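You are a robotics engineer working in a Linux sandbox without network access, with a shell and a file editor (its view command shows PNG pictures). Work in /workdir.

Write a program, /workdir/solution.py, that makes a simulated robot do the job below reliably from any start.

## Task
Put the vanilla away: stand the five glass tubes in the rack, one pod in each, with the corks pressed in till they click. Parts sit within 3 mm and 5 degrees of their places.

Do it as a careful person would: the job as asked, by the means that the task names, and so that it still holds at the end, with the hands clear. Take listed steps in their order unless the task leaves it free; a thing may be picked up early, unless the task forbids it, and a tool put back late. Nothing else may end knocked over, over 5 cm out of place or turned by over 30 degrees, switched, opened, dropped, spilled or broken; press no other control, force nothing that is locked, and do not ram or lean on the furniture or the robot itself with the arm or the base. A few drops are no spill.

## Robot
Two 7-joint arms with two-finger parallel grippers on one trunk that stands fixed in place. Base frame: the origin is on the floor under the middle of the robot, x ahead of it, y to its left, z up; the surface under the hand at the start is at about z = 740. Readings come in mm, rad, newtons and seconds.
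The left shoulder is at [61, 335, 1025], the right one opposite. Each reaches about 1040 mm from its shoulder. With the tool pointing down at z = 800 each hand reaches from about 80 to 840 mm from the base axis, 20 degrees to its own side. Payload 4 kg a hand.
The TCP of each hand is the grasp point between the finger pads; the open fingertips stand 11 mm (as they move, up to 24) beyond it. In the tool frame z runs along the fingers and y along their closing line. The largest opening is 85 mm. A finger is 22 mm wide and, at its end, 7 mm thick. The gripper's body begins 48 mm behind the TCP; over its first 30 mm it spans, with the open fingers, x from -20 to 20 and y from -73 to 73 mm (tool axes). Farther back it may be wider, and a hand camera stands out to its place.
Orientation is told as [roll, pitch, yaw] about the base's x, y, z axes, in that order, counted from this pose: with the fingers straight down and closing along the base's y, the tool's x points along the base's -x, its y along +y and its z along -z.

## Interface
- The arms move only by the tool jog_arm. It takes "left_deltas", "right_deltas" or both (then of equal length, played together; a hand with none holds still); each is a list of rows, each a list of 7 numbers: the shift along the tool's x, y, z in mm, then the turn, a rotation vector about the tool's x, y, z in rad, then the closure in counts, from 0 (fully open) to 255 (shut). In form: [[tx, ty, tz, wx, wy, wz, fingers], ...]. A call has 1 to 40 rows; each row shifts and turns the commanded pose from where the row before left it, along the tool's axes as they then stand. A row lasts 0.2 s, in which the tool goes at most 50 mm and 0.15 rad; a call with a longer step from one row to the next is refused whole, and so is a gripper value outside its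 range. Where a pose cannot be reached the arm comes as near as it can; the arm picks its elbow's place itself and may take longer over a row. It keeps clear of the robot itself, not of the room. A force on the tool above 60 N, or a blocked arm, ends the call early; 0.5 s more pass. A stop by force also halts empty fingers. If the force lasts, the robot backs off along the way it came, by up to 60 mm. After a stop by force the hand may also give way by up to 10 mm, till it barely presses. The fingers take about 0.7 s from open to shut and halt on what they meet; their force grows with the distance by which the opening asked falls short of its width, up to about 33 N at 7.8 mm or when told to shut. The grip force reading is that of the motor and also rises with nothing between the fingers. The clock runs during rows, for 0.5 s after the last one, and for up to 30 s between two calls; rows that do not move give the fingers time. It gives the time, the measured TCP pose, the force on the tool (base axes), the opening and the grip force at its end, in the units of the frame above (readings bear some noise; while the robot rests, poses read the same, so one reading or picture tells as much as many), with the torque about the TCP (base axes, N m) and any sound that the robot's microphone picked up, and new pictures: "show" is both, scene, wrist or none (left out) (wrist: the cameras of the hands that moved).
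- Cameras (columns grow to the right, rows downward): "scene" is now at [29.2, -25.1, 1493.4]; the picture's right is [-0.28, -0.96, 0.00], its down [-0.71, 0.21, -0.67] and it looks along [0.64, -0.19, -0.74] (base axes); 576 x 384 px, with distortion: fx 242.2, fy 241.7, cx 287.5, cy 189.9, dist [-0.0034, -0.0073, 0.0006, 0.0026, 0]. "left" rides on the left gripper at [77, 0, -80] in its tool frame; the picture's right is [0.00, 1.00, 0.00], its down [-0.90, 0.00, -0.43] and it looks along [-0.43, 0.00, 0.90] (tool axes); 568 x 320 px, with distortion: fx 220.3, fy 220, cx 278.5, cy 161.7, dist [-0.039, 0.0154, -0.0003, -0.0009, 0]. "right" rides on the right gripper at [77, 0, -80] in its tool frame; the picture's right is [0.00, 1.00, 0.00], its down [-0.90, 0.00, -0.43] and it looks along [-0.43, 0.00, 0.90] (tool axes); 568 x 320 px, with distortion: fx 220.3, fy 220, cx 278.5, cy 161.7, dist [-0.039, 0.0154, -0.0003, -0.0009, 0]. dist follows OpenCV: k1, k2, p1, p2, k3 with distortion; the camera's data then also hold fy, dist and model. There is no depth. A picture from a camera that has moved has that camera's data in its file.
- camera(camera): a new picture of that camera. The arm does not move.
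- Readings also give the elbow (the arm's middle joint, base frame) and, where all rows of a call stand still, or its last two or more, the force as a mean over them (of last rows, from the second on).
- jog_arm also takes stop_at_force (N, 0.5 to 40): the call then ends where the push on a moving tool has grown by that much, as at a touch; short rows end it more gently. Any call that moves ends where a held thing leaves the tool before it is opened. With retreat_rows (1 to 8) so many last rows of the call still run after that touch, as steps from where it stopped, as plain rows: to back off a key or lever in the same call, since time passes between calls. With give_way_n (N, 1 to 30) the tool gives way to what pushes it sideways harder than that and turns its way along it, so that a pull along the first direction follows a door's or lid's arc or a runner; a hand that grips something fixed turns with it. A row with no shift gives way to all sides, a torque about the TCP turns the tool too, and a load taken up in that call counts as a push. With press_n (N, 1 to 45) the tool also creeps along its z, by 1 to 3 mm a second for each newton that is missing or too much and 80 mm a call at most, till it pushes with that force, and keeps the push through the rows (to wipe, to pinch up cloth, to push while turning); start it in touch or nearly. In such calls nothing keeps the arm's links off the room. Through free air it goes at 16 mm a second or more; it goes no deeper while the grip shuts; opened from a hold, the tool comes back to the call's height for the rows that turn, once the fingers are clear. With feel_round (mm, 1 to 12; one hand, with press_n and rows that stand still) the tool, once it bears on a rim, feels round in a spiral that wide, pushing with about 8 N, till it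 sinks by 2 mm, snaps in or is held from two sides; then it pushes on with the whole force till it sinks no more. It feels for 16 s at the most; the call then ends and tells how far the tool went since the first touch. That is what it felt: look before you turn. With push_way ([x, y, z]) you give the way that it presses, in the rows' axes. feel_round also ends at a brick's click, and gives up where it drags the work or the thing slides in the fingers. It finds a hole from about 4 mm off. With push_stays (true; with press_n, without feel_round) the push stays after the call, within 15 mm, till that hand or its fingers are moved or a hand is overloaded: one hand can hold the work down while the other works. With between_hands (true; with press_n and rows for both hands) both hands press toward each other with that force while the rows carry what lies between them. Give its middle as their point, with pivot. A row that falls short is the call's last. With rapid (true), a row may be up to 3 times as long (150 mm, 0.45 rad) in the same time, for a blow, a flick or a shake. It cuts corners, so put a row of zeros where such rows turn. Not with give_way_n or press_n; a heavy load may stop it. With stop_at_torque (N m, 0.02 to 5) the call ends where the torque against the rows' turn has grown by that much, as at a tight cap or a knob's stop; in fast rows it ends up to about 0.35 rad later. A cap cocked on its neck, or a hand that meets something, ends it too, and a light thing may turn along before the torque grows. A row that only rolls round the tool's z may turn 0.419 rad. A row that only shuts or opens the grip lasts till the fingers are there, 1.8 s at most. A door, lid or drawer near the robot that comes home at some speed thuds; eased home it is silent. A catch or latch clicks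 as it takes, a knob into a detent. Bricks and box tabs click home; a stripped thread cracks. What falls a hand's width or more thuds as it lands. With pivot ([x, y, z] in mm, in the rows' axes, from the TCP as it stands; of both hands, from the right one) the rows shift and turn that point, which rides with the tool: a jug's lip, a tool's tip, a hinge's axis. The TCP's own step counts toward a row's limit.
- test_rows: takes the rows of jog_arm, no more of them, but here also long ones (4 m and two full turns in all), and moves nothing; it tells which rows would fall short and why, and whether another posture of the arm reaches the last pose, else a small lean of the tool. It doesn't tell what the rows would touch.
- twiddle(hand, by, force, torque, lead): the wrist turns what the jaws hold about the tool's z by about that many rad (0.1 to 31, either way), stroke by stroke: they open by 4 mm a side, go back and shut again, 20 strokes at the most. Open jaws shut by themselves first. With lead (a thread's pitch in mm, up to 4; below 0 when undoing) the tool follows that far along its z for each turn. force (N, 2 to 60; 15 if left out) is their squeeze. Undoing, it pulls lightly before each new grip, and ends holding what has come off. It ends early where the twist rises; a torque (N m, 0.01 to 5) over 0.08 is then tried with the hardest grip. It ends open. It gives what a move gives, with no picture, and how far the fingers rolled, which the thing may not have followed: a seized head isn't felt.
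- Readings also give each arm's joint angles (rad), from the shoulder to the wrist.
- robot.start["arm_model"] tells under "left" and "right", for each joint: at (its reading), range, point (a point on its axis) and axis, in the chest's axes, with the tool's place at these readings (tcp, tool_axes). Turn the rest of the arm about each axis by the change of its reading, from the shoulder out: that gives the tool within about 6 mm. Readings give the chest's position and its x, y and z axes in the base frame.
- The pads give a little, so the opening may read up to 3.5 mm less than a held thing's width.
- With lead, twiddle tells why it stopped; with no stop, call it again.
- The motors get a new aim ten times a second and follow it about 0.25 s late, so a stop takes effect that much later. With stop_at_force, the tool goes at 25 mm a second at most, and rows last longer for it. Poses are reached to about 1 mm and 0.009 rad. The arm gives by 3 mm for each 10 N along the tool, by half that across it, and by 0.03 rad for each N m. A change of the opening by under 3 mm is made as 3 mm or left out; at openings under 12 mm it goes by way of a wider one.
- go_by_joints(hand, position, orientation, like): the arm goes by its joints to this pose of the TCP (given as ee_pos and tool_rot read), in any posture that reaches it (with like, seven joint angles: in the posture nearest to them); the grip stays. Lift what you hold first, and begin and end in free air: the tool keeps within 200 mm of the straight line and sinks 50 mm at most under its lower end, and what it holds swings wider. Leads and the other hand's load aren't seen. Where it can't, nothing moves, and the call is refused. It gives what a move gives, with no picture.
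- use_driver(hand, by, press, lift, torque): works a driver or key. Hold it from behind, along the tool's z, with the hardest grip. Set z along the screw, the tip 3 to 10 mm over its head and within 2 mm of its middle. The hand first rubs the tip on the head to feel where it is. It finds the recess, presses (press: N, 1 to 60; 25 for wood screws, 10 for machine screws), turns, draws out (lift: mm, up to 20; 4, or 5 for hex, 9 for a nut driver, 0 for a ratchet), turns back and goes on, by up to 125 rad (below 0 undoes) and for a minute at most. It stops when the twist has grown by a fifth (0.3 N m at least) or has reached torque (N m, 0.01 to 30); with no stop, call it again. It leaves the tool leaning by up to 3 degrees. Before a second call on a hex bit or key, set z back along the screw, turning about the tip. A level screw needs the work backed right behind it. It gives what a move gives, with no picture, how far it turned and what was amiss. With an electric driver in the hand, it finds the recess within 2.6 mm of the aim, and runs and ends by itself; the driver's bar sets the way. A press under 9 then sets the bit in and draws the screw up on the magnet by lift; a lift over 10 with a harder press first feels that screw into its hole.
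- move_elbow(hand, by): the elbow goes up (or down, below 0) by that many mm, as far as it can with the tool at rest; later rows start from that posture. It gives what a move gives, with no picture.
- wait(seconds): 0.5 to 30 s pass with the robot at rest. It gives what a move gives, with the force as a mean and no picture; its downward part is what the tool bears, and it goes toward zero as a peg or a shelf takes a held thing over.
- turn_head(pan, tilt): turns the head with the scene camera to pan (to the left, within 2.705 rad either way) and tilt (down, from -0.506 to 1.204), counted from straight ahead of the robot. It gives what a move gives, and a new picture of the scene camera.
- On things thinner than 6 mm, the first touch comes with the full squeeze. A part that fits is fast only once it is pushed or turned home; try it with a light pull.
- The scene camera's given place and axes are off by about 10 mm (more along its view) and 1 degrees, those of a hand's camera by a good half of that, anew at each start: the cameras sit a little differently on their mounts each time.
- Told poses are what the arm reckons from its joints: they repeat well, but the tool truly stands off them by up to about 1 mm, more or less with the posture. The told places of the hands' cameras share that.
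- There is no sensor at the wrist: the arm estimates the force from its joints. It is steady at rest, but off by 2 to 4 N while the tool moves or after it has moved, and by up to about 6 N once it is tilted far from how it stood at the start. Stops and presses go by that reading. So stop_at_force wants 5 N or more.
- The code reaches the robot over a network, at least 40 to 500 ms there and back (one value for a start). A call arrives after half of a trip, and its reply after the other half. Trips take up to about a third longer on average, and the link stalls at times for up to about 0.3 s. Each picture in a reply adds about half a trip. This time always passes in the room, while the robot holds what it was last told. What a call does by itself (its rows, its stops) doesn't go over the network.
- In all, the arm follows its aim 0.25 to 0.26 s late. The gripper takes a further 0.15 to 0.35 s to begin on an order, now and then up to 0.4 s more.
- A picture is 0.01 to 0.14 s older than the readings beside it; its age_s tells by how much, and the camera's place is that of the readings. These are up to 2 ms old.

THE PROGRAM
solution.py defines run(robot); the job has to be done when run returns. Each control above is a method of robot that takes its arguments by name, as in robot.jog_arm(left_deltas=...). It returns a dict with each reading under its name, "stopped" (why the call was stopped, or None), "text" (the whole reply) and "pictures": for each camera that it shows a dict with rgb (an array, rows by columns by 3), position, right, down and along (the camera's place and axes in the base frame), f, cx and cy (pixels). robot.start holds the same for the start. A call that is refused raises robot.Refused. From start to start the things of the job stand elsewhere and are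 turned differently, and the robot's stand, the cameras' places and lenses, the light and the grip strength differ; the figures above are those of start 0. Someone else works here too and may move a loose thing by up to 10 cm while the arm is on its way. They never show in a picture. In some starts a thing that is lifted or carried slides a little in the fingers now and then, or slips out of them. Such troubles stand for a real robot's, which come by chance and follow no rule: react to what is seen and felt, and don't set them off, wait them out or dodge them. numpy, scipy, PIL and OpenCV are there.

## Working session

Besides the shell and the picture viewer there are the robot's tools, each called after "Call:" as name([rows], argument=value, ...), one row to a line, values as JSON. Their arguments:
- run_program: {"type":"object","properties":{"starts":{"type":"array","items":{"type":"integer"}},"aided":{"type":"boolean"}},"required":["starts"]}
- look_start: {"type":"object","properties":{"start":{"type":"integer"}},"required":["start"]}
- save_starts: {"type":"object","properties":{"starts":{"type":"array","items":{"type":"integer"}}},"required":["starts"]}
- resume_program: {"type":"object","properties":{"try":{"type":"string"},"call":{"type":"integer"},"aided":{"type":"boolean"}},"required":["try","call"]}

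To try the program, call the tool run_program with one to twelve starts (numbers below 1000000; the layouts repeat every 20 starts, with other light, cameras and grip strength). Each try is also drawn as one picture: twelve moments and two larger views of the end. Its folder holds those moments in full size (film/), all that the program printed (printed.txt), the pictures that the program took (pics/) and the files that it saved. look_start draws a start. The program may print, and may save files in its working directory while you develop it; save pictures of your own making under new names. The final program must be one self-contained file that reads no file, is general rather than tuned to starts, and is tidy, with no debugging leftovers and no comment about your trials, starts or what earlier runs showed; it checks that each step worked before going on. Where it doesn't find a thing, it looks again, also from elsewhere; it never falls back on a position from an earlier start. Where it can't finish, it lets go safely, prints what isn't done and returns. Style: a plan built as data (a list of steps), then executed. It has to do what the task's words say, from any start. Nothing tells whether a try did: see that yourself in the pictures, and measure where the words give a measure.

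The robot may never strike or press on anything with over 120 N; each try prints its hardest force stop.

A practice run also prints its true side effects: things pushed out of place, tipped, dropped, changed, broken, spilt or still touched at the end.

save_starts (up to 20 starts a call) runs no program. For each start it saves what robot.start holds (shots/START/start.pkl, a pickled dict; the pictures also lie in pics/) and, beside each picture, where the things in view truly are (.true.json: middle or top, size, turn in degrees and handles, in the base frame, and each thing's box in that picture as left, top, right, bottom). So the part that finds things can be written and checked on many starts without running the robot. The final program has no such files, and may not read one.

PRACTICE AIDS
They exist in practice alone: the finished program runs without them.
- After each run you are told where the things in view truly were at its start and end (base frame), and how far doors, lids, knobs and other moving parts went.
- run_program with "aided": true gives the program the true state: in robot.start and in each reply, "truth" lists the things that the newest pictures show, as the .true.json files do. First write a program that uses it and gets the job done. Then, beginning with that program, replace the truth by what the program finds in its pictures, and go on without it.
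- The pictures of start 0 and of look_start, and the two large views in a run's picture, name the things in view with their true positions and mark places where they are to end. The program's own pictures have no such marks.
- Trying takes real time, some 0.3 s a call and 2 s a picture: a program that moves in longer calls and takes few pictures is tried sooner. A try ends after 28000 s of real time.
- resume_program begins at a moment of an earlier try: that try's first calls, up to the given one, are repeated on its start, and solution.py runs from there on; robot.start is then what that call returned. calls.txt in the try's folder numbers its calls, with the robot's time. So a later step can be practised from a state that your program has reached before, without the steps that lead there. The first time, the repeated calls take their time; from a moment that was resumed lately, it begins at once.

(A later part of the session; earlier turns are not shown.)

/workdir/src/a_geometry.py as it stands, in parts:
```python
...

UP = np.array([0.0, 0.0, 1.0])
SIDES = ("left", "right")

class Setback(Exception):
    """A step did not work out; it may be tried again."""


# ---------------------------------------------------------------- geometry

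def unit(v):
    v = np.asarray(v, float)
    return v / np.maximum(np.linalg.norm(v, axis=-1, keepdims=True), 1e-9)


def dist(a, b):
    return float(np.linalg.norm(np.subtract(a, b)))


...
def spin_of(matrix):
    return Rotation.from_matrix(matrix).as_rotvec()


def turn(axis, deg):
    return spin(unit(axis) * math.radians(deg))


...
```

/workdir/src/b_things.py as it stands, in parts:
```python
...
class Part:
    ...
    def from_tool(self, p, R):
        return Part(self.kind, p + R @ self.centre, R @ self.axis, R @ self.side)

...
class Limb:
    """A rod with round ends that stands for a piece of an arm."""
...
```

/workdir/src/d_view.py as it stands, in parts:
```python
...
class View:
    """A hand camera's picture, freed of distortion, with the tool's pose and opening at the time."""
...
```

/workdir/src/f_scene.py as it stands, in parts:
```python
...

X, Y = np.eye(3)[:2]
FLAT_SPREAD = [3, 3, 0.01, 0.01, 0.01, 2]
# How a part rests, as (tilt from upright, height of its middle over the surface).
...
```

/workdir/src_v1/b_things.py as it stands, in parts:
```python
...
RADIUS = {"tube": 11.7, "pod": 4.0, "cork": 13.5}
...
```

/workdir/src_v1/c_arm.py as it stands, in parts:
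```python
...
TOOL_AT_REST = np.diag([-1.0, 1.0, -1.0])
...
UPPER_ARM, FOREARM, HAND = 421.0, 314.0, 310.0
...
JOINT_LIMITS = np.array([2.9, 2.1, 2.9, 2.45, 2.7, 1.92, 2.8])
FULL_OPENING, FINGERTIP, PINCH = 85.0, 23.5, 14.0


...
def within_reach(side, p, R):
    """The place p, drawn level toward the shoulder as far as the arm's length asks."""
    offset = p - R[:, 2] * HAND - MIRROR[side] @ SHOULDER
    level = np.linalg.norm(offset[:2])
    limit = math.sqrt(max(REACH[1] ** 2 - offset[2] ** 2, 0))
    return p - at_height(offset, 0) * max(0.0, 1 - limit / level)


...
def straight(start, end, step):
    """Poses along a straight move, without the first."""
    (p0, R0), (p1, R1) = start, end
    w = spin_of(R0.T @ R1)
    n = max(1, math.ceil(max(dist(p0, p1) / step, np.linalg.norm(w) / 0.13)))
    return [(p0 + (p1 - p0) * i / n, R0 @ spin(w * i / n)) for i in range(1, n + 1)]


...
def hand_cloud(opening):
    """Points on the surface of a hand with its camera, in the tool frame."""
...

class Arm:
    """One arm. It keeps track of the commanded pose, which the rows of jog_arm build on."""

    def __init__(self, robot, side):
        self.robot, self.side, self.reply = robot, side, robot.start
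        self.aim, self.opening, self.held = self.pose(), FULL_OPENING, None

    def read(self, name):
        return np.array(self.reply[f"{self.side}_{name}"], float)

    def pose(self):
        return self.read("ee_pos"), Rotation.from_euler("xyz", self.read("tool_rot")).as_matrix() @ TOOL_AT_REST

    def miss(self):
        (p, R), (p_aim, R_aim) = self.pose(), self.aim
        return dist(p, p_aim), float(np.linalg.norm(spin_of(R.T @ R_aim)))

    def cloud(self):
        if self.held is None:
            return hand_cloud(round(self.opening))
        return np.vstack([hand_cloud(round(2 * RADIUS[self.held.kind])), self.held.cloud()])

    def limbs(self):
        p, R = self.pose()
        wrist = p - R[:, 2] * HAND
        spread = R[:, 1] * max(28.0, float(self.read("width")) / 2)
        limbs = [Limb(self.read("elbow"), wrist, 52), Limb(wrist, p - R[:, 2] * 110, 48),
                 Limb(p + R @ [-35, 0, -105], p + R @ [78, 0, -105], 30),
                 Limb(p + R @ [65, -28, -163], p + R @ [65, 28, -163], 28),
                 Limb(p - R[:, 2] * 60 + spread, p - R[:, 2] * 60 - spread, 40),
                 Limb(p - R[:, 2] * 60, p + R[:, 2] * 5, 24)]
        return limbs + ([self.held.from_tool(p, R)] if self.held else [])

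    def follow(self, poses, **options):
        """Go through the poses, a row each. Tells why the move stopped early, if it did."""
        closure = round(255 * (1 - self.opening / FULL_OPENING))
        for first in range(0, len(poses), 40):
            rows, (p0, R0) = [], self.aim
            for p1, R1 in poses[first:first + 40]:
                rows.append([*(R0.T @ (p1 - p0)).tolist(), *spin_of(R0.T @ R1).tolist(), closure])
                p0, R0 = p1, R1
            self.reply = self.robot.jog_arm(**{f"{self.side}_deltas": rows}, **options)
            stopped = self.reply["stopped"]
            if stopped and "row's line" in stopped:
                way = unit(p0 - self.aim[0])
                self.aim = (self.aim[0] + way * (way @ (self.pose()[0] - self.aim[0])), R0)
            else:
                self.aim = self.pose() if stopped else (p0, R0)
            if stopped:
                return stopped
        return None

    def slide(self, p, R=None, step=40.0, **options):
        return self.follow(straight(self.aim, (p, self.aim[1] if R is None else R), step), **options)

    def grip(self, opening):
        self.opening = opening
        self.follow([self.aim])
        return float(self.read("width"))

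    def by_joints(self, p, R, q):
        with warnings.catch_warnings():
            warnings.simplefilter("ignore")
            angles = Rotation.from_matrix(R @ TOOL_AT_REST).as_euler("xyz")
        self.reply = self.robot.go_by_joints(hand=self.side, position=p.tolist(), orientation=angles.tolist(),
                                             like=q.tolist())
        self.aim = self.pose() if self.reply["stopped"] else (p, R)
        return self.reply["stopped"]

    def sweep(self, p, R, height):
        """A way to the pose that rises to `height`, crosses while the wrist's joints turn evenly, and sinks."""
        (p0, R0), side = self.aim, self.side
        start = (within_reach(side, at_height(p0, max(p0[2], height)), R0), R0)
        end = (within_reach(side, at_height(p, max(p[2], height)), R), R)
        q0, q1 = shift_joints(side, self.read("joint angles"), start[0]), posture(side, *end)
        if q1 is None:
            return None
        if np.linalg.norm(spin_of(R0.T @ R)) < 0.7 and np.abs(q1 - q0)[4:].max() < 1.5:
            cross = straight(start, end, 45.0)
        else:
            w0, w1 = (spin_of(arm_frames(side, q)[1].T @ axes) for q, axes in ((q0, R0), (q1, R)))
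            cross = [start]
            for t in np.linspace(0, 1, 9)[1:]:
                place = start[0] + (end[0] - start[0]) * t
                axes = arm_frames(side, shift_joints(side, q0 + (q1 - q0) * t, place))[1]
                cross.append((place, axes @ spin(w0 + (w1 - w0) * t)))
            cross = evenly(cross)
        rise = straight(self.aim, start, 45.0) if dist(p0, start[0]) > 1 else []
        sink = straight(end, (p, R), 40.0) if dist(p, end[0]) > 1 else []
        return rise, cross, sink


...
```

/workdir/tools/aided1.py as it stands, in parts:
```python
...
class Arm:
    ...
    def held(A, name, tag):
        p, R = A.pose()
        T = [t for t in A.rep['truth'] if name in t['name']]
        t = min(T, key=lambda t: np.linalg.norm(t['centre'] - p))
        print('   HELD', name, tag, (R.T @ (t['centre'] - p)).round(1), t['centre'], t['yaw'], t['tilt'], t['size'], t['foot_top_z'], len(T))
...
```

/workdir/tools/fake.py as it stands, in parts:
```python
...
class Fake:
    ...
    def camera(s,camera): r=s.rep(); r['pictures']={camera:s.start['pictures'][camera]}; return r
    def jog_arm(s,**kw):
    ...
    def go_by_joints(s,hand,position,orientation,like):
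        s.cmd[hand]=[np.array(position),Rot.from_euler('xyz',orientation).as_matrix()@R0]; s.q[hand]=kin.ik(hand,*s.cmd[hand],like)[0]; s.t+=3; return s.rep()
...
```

View /workdir/runs/008_start2/film.png

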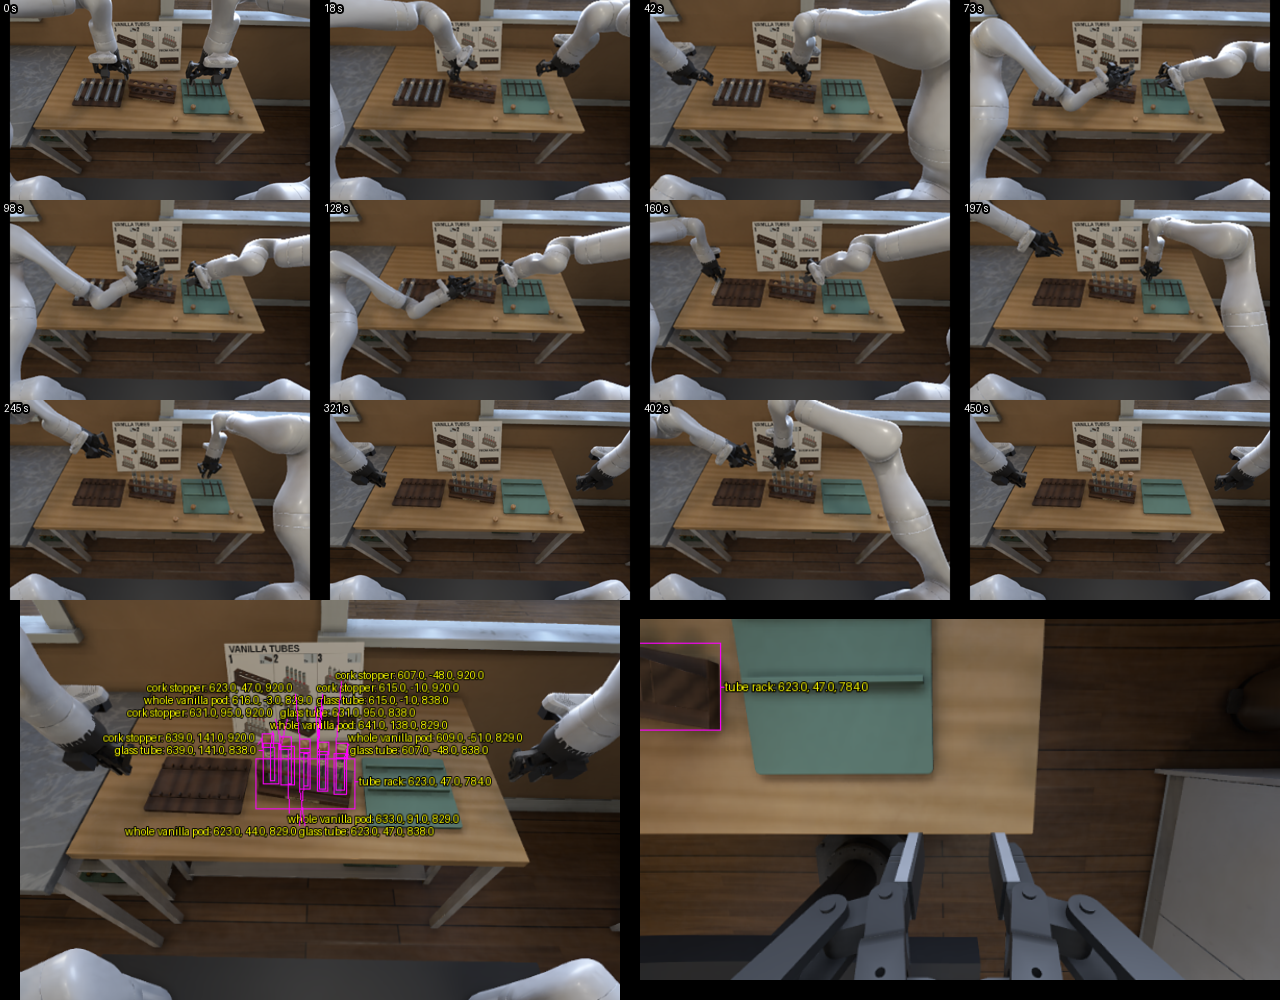

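```bash
cd /workdir && python - <<'EOF'
import re
s=open('src/a_geometry.py').read()
s=s.replace('''    """A step did not work out; it may be tried again."""
''','''    """A step did not work out; it may be tried again."""


class Lost(Setback):
    """Something is not where it was thought to be, so the table has to be surveyed again."""
''')
s=s.replace('''UP = np.array([0.0, 0.0, 1.0])
''','''X, Y, UP = np.eye(3)
''')
s=s.replace('''def turn(axis, deg):''','''def apart(A, B):
    """The angle in degrees between two orientations."""
    return math.degrees(np.linalg.norm(spin_of(A.T @ B)))


def turn(axis, deg):''')
open('src/a_geometry.py','w').write(s)

s=open('src/f_scene.py').read()
s=s.replace('X, Y = np.eye(3)[:2]\n','')
open('src/f_scene.py','w').write(s)

s=open('src/c_arm.py').read()
i=s.index('class Arm:'); j=s.index('    def sweep(')
s=s[:i]+'''class Arm:
    """One arm. It keeps track of the commanded pose, which the rows of jog_arm build on."""

    def __init__(self, robot, side):
        self.robot, self.side, self.reply = robot, side, robot.start
        self.aim, self.opening = self.pose(), FULL_OPENING
        self.held, self.mount, self.heard = None, np.zeros(6), ""

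    def read(self, name):
        return np.array(self.reply[f"{self.side}_{name}"], float)

    def pose(self):
        return self.read("ee_pos"), Rotation.from_euler("xyz", self.read("tool_rot")).as_matrix() @ TOOL_AT_REST

    def is_at(self, p, R, mm, degrees):
        return dist(self.pose()[0], p) < mm and apart(self.pose()[1], R) < degrees

    def cloud(self, opening=None):
        if self.held is None:
            return hand_cloud(round(self.opening if opening is None else opening))
        return np.vstack([hand_cloud(round(2 * RADIUS[self.held.kind])), self.held.cloud()])

    def limbs(self):
        p, R = self.pose()
        wrist = p - R[:, 2] * HAND
        spread = R[:, 1] * max(28.0, float(self.read("width")) / 2)
        limbs = [Limb(self.read("elbow"), wrist, 52), Limb(wrist, p - R[:, 2] * 110, 48),
                 Limb(p + R @ [-35, 0, -105], p + R @ [78, 0, -105], 30),
                 Limb(p + R @ [65, -28, -163], p + R @ [65, 28, -163], 28),
                 Limb(p - R[:, 2] * 60 + spread, p - R[:, 2] * 60 - spread, 40),
                 Limb(p - R[:, 2] * 60, p + R[:, 2] * 5, 24)]
        return limbs + ([self.held.from_tool(p, R)] if self.held else [])

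    def take_reply(self, reply, aim):
        """Note where a move has left the arm. Tells whether it ended at an expected touch."""
        self.reply, stopped = reply, reply["stopped"] or ""
        self.heard += str(reply.get("heard") or "")
        touched = "row's line" in stopped
        if touched:
            way = unit(aim[0] - self.aim[0])
            self.aim = self.aim[0] + way * (way @ (self.pose()[0] - self.aim[0])), aim[1]
        else:
            self.aim = self.pose() if stopped else aim
        if self.held and self.read("width") < RADIUS[self.held.kind] / 2:
            kind, self.held = self.held.kind, None
            raise Lost(f"the {kind} slipped out of the {self.side} hand")
        if stopped and not touched:
            raise Lost(stopped)
        return touched

    def follow(self, poses, **options):
        """Go through the poses, a row each. Tells whether a touch ended the move."""
        closure = round(255 * (1 - self.opening / FULL_OPENING))
        for first in range(0, len(poses), 40):
            rows, (p0, R0) = [], self.aim
            for p1, R1 in poses[first:first + 40]:
                rows.append([*(R0.T @ (p1 - p0)).tolist(), *spin_of(R0.T @ R1).tolist(), closure])
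                p0, R0 = p1, R1
            if self.take_reply(self.robot.jog_arm(**{f"{self.side}_deltas": rows}, **options), (p0, R0)):
                return True
        return False

    def by_joints(self, p, R, q):
        with warnings.catch_warnings():
            warnings.simplefilter("ignore")
            angles = Rotation.from_matrix(R @ TOOL_AT_REST).as_euler("xyz")
        self.take_reply(self.robot.go_by_joints(hand=self.side, position=p.tolist(), orientation=angles.tolist(),
                                                like=q.tolist()), (p, R))

    def shift(self, offset):
        p, R = self.aim
        self.follow(straight(self.aim, (within_reach(self.side, p + offset, R), R), 30.0))

    def steer(self, p, R):
        """Go to a pose nearby, and make up for what the arm misses it by."""
        self.follow(straight(self.aim, (p, R), 20.0) + [(p, R)])
        for _ in range(3):
            if self.is_at(p, R, 0.8, 0.6):
                break
            here, axes = self.pose()
            aim = self.aim[0] + p - here, R @ axes.T @ self.aim[1]
            if self.is_at(p, R, 8, 5):
                self.follow(straight(self.aim, aim, 20.0) + [aim])
        if not self.is_at(p, R, 2.5, 2):
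            raise Setback(f"the {self.side} arm does not reach its pose")

    def feel_down(self, drop, step=8.0):
        """Go down till a touch, by `drop` at the most. Tells how much of that was left."""
        bottom = self.pose()[0][2] - drop
        self.follow(straight(self.aim, (self.aim[0] - UP * drop, self.aim[1]), step), stop_at_force=TOUCH)
        return self.pose()[0][2] - bottom

    def grip(self, opening):
        self.opening = opening
        self.follow([self.aim])
        return float(self.read("width"))

    def look(self):
        self.follow([self.aim])
        picture = self.robot.camera(camera=self.side)["pictures"][self.side]
        return View(picture, self.side, self.pose(), float(self.read("width")), self.mount)

'''+s[j:]
s=s.replace('FULL_OPENING, FINGERTIP, PINCH = 85.0, 23.5, 14.0','FULL_OPENING, FINGERTIP, PINCH = 85.0, 23.5, 14.0\nTOUCH = 7.0')
s=s.replace('if np.linalg.norm(spin_of(R0.T @ R)) < 0.7 and','if apart(R0, R) < 40 and')
open('src/c_arm.py','w').write(s)
EOF
grep -h "left the tool" -A3 runs/008_start3/printed.txt | cut -c1-260 | head; grep -h -B2 "^[0-9]* [0-9.]* go_" runs/008_start*/printed.txt | grep planned | awk '{print $(NF-3),$(NF-2)}' | sort | tail -8; grep -hc "go_" runs/008_start*/printed.txt; grep -h "stopped in" runs/008_start*/printed.txt | awk '{print $5,$6}' | sort | uniq -c
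```

```text
150 234.1 jog r lift 2 [705.3, -333.7, 823.2] w 0.0 F [0.4, -1.1, 0.5] [-0.13, 1.03, -0.33, 0.94, 0.3, 1.21, -0.09] stopped in row 2 (right hand): the held thing left the tool; the commanded pose is now the measured one 
      MOVED 6 pod [680.0, -334.0, 764.0] -88.0 90 -> [661.0, -335.0, 764.0] -89.0 91
SETBACK pod 2 stopped in row 2 (right hand): the held thing left the tool; the commanded pose is now the measured one
154 235.8 jog r trouble 1 [705.2, -333.8, 823.0] w 30.0 F [0.4, -1.3, 0.5] [-0.13, 1.03, -0.33, 0.94, 0.3, 1.21, -0.09]  
155 236.7 jog r trouble 1 [705.4, -333.9, 853.7] w 30.0 F [-0.1, -1.0, 1.3] [-0.13, 1.0, -0.33, 0.91, 0.29, 1.27, -0.08]  
156 238.1 jog r look_pod 1 [687.7, -335.0, 848.5] w 22.1 F [1.4, -0.8, 0.0] [-0.14, 0.96, -0.32, 1.02, 0.28, 1.21, -0.13]  
[1.245 0.003]
[1.307 0.006]
[1.377 0.006]
[1.398 0.003]
[1.449 0.008]
[1.586 0.003]
[1.661 0.003]
[1.774 0.008]
3
3
2
3
3
2
4
3
1
7
2
4
      1 in row
     19 insert 6
     29 insert 9
      1 lift 2
```

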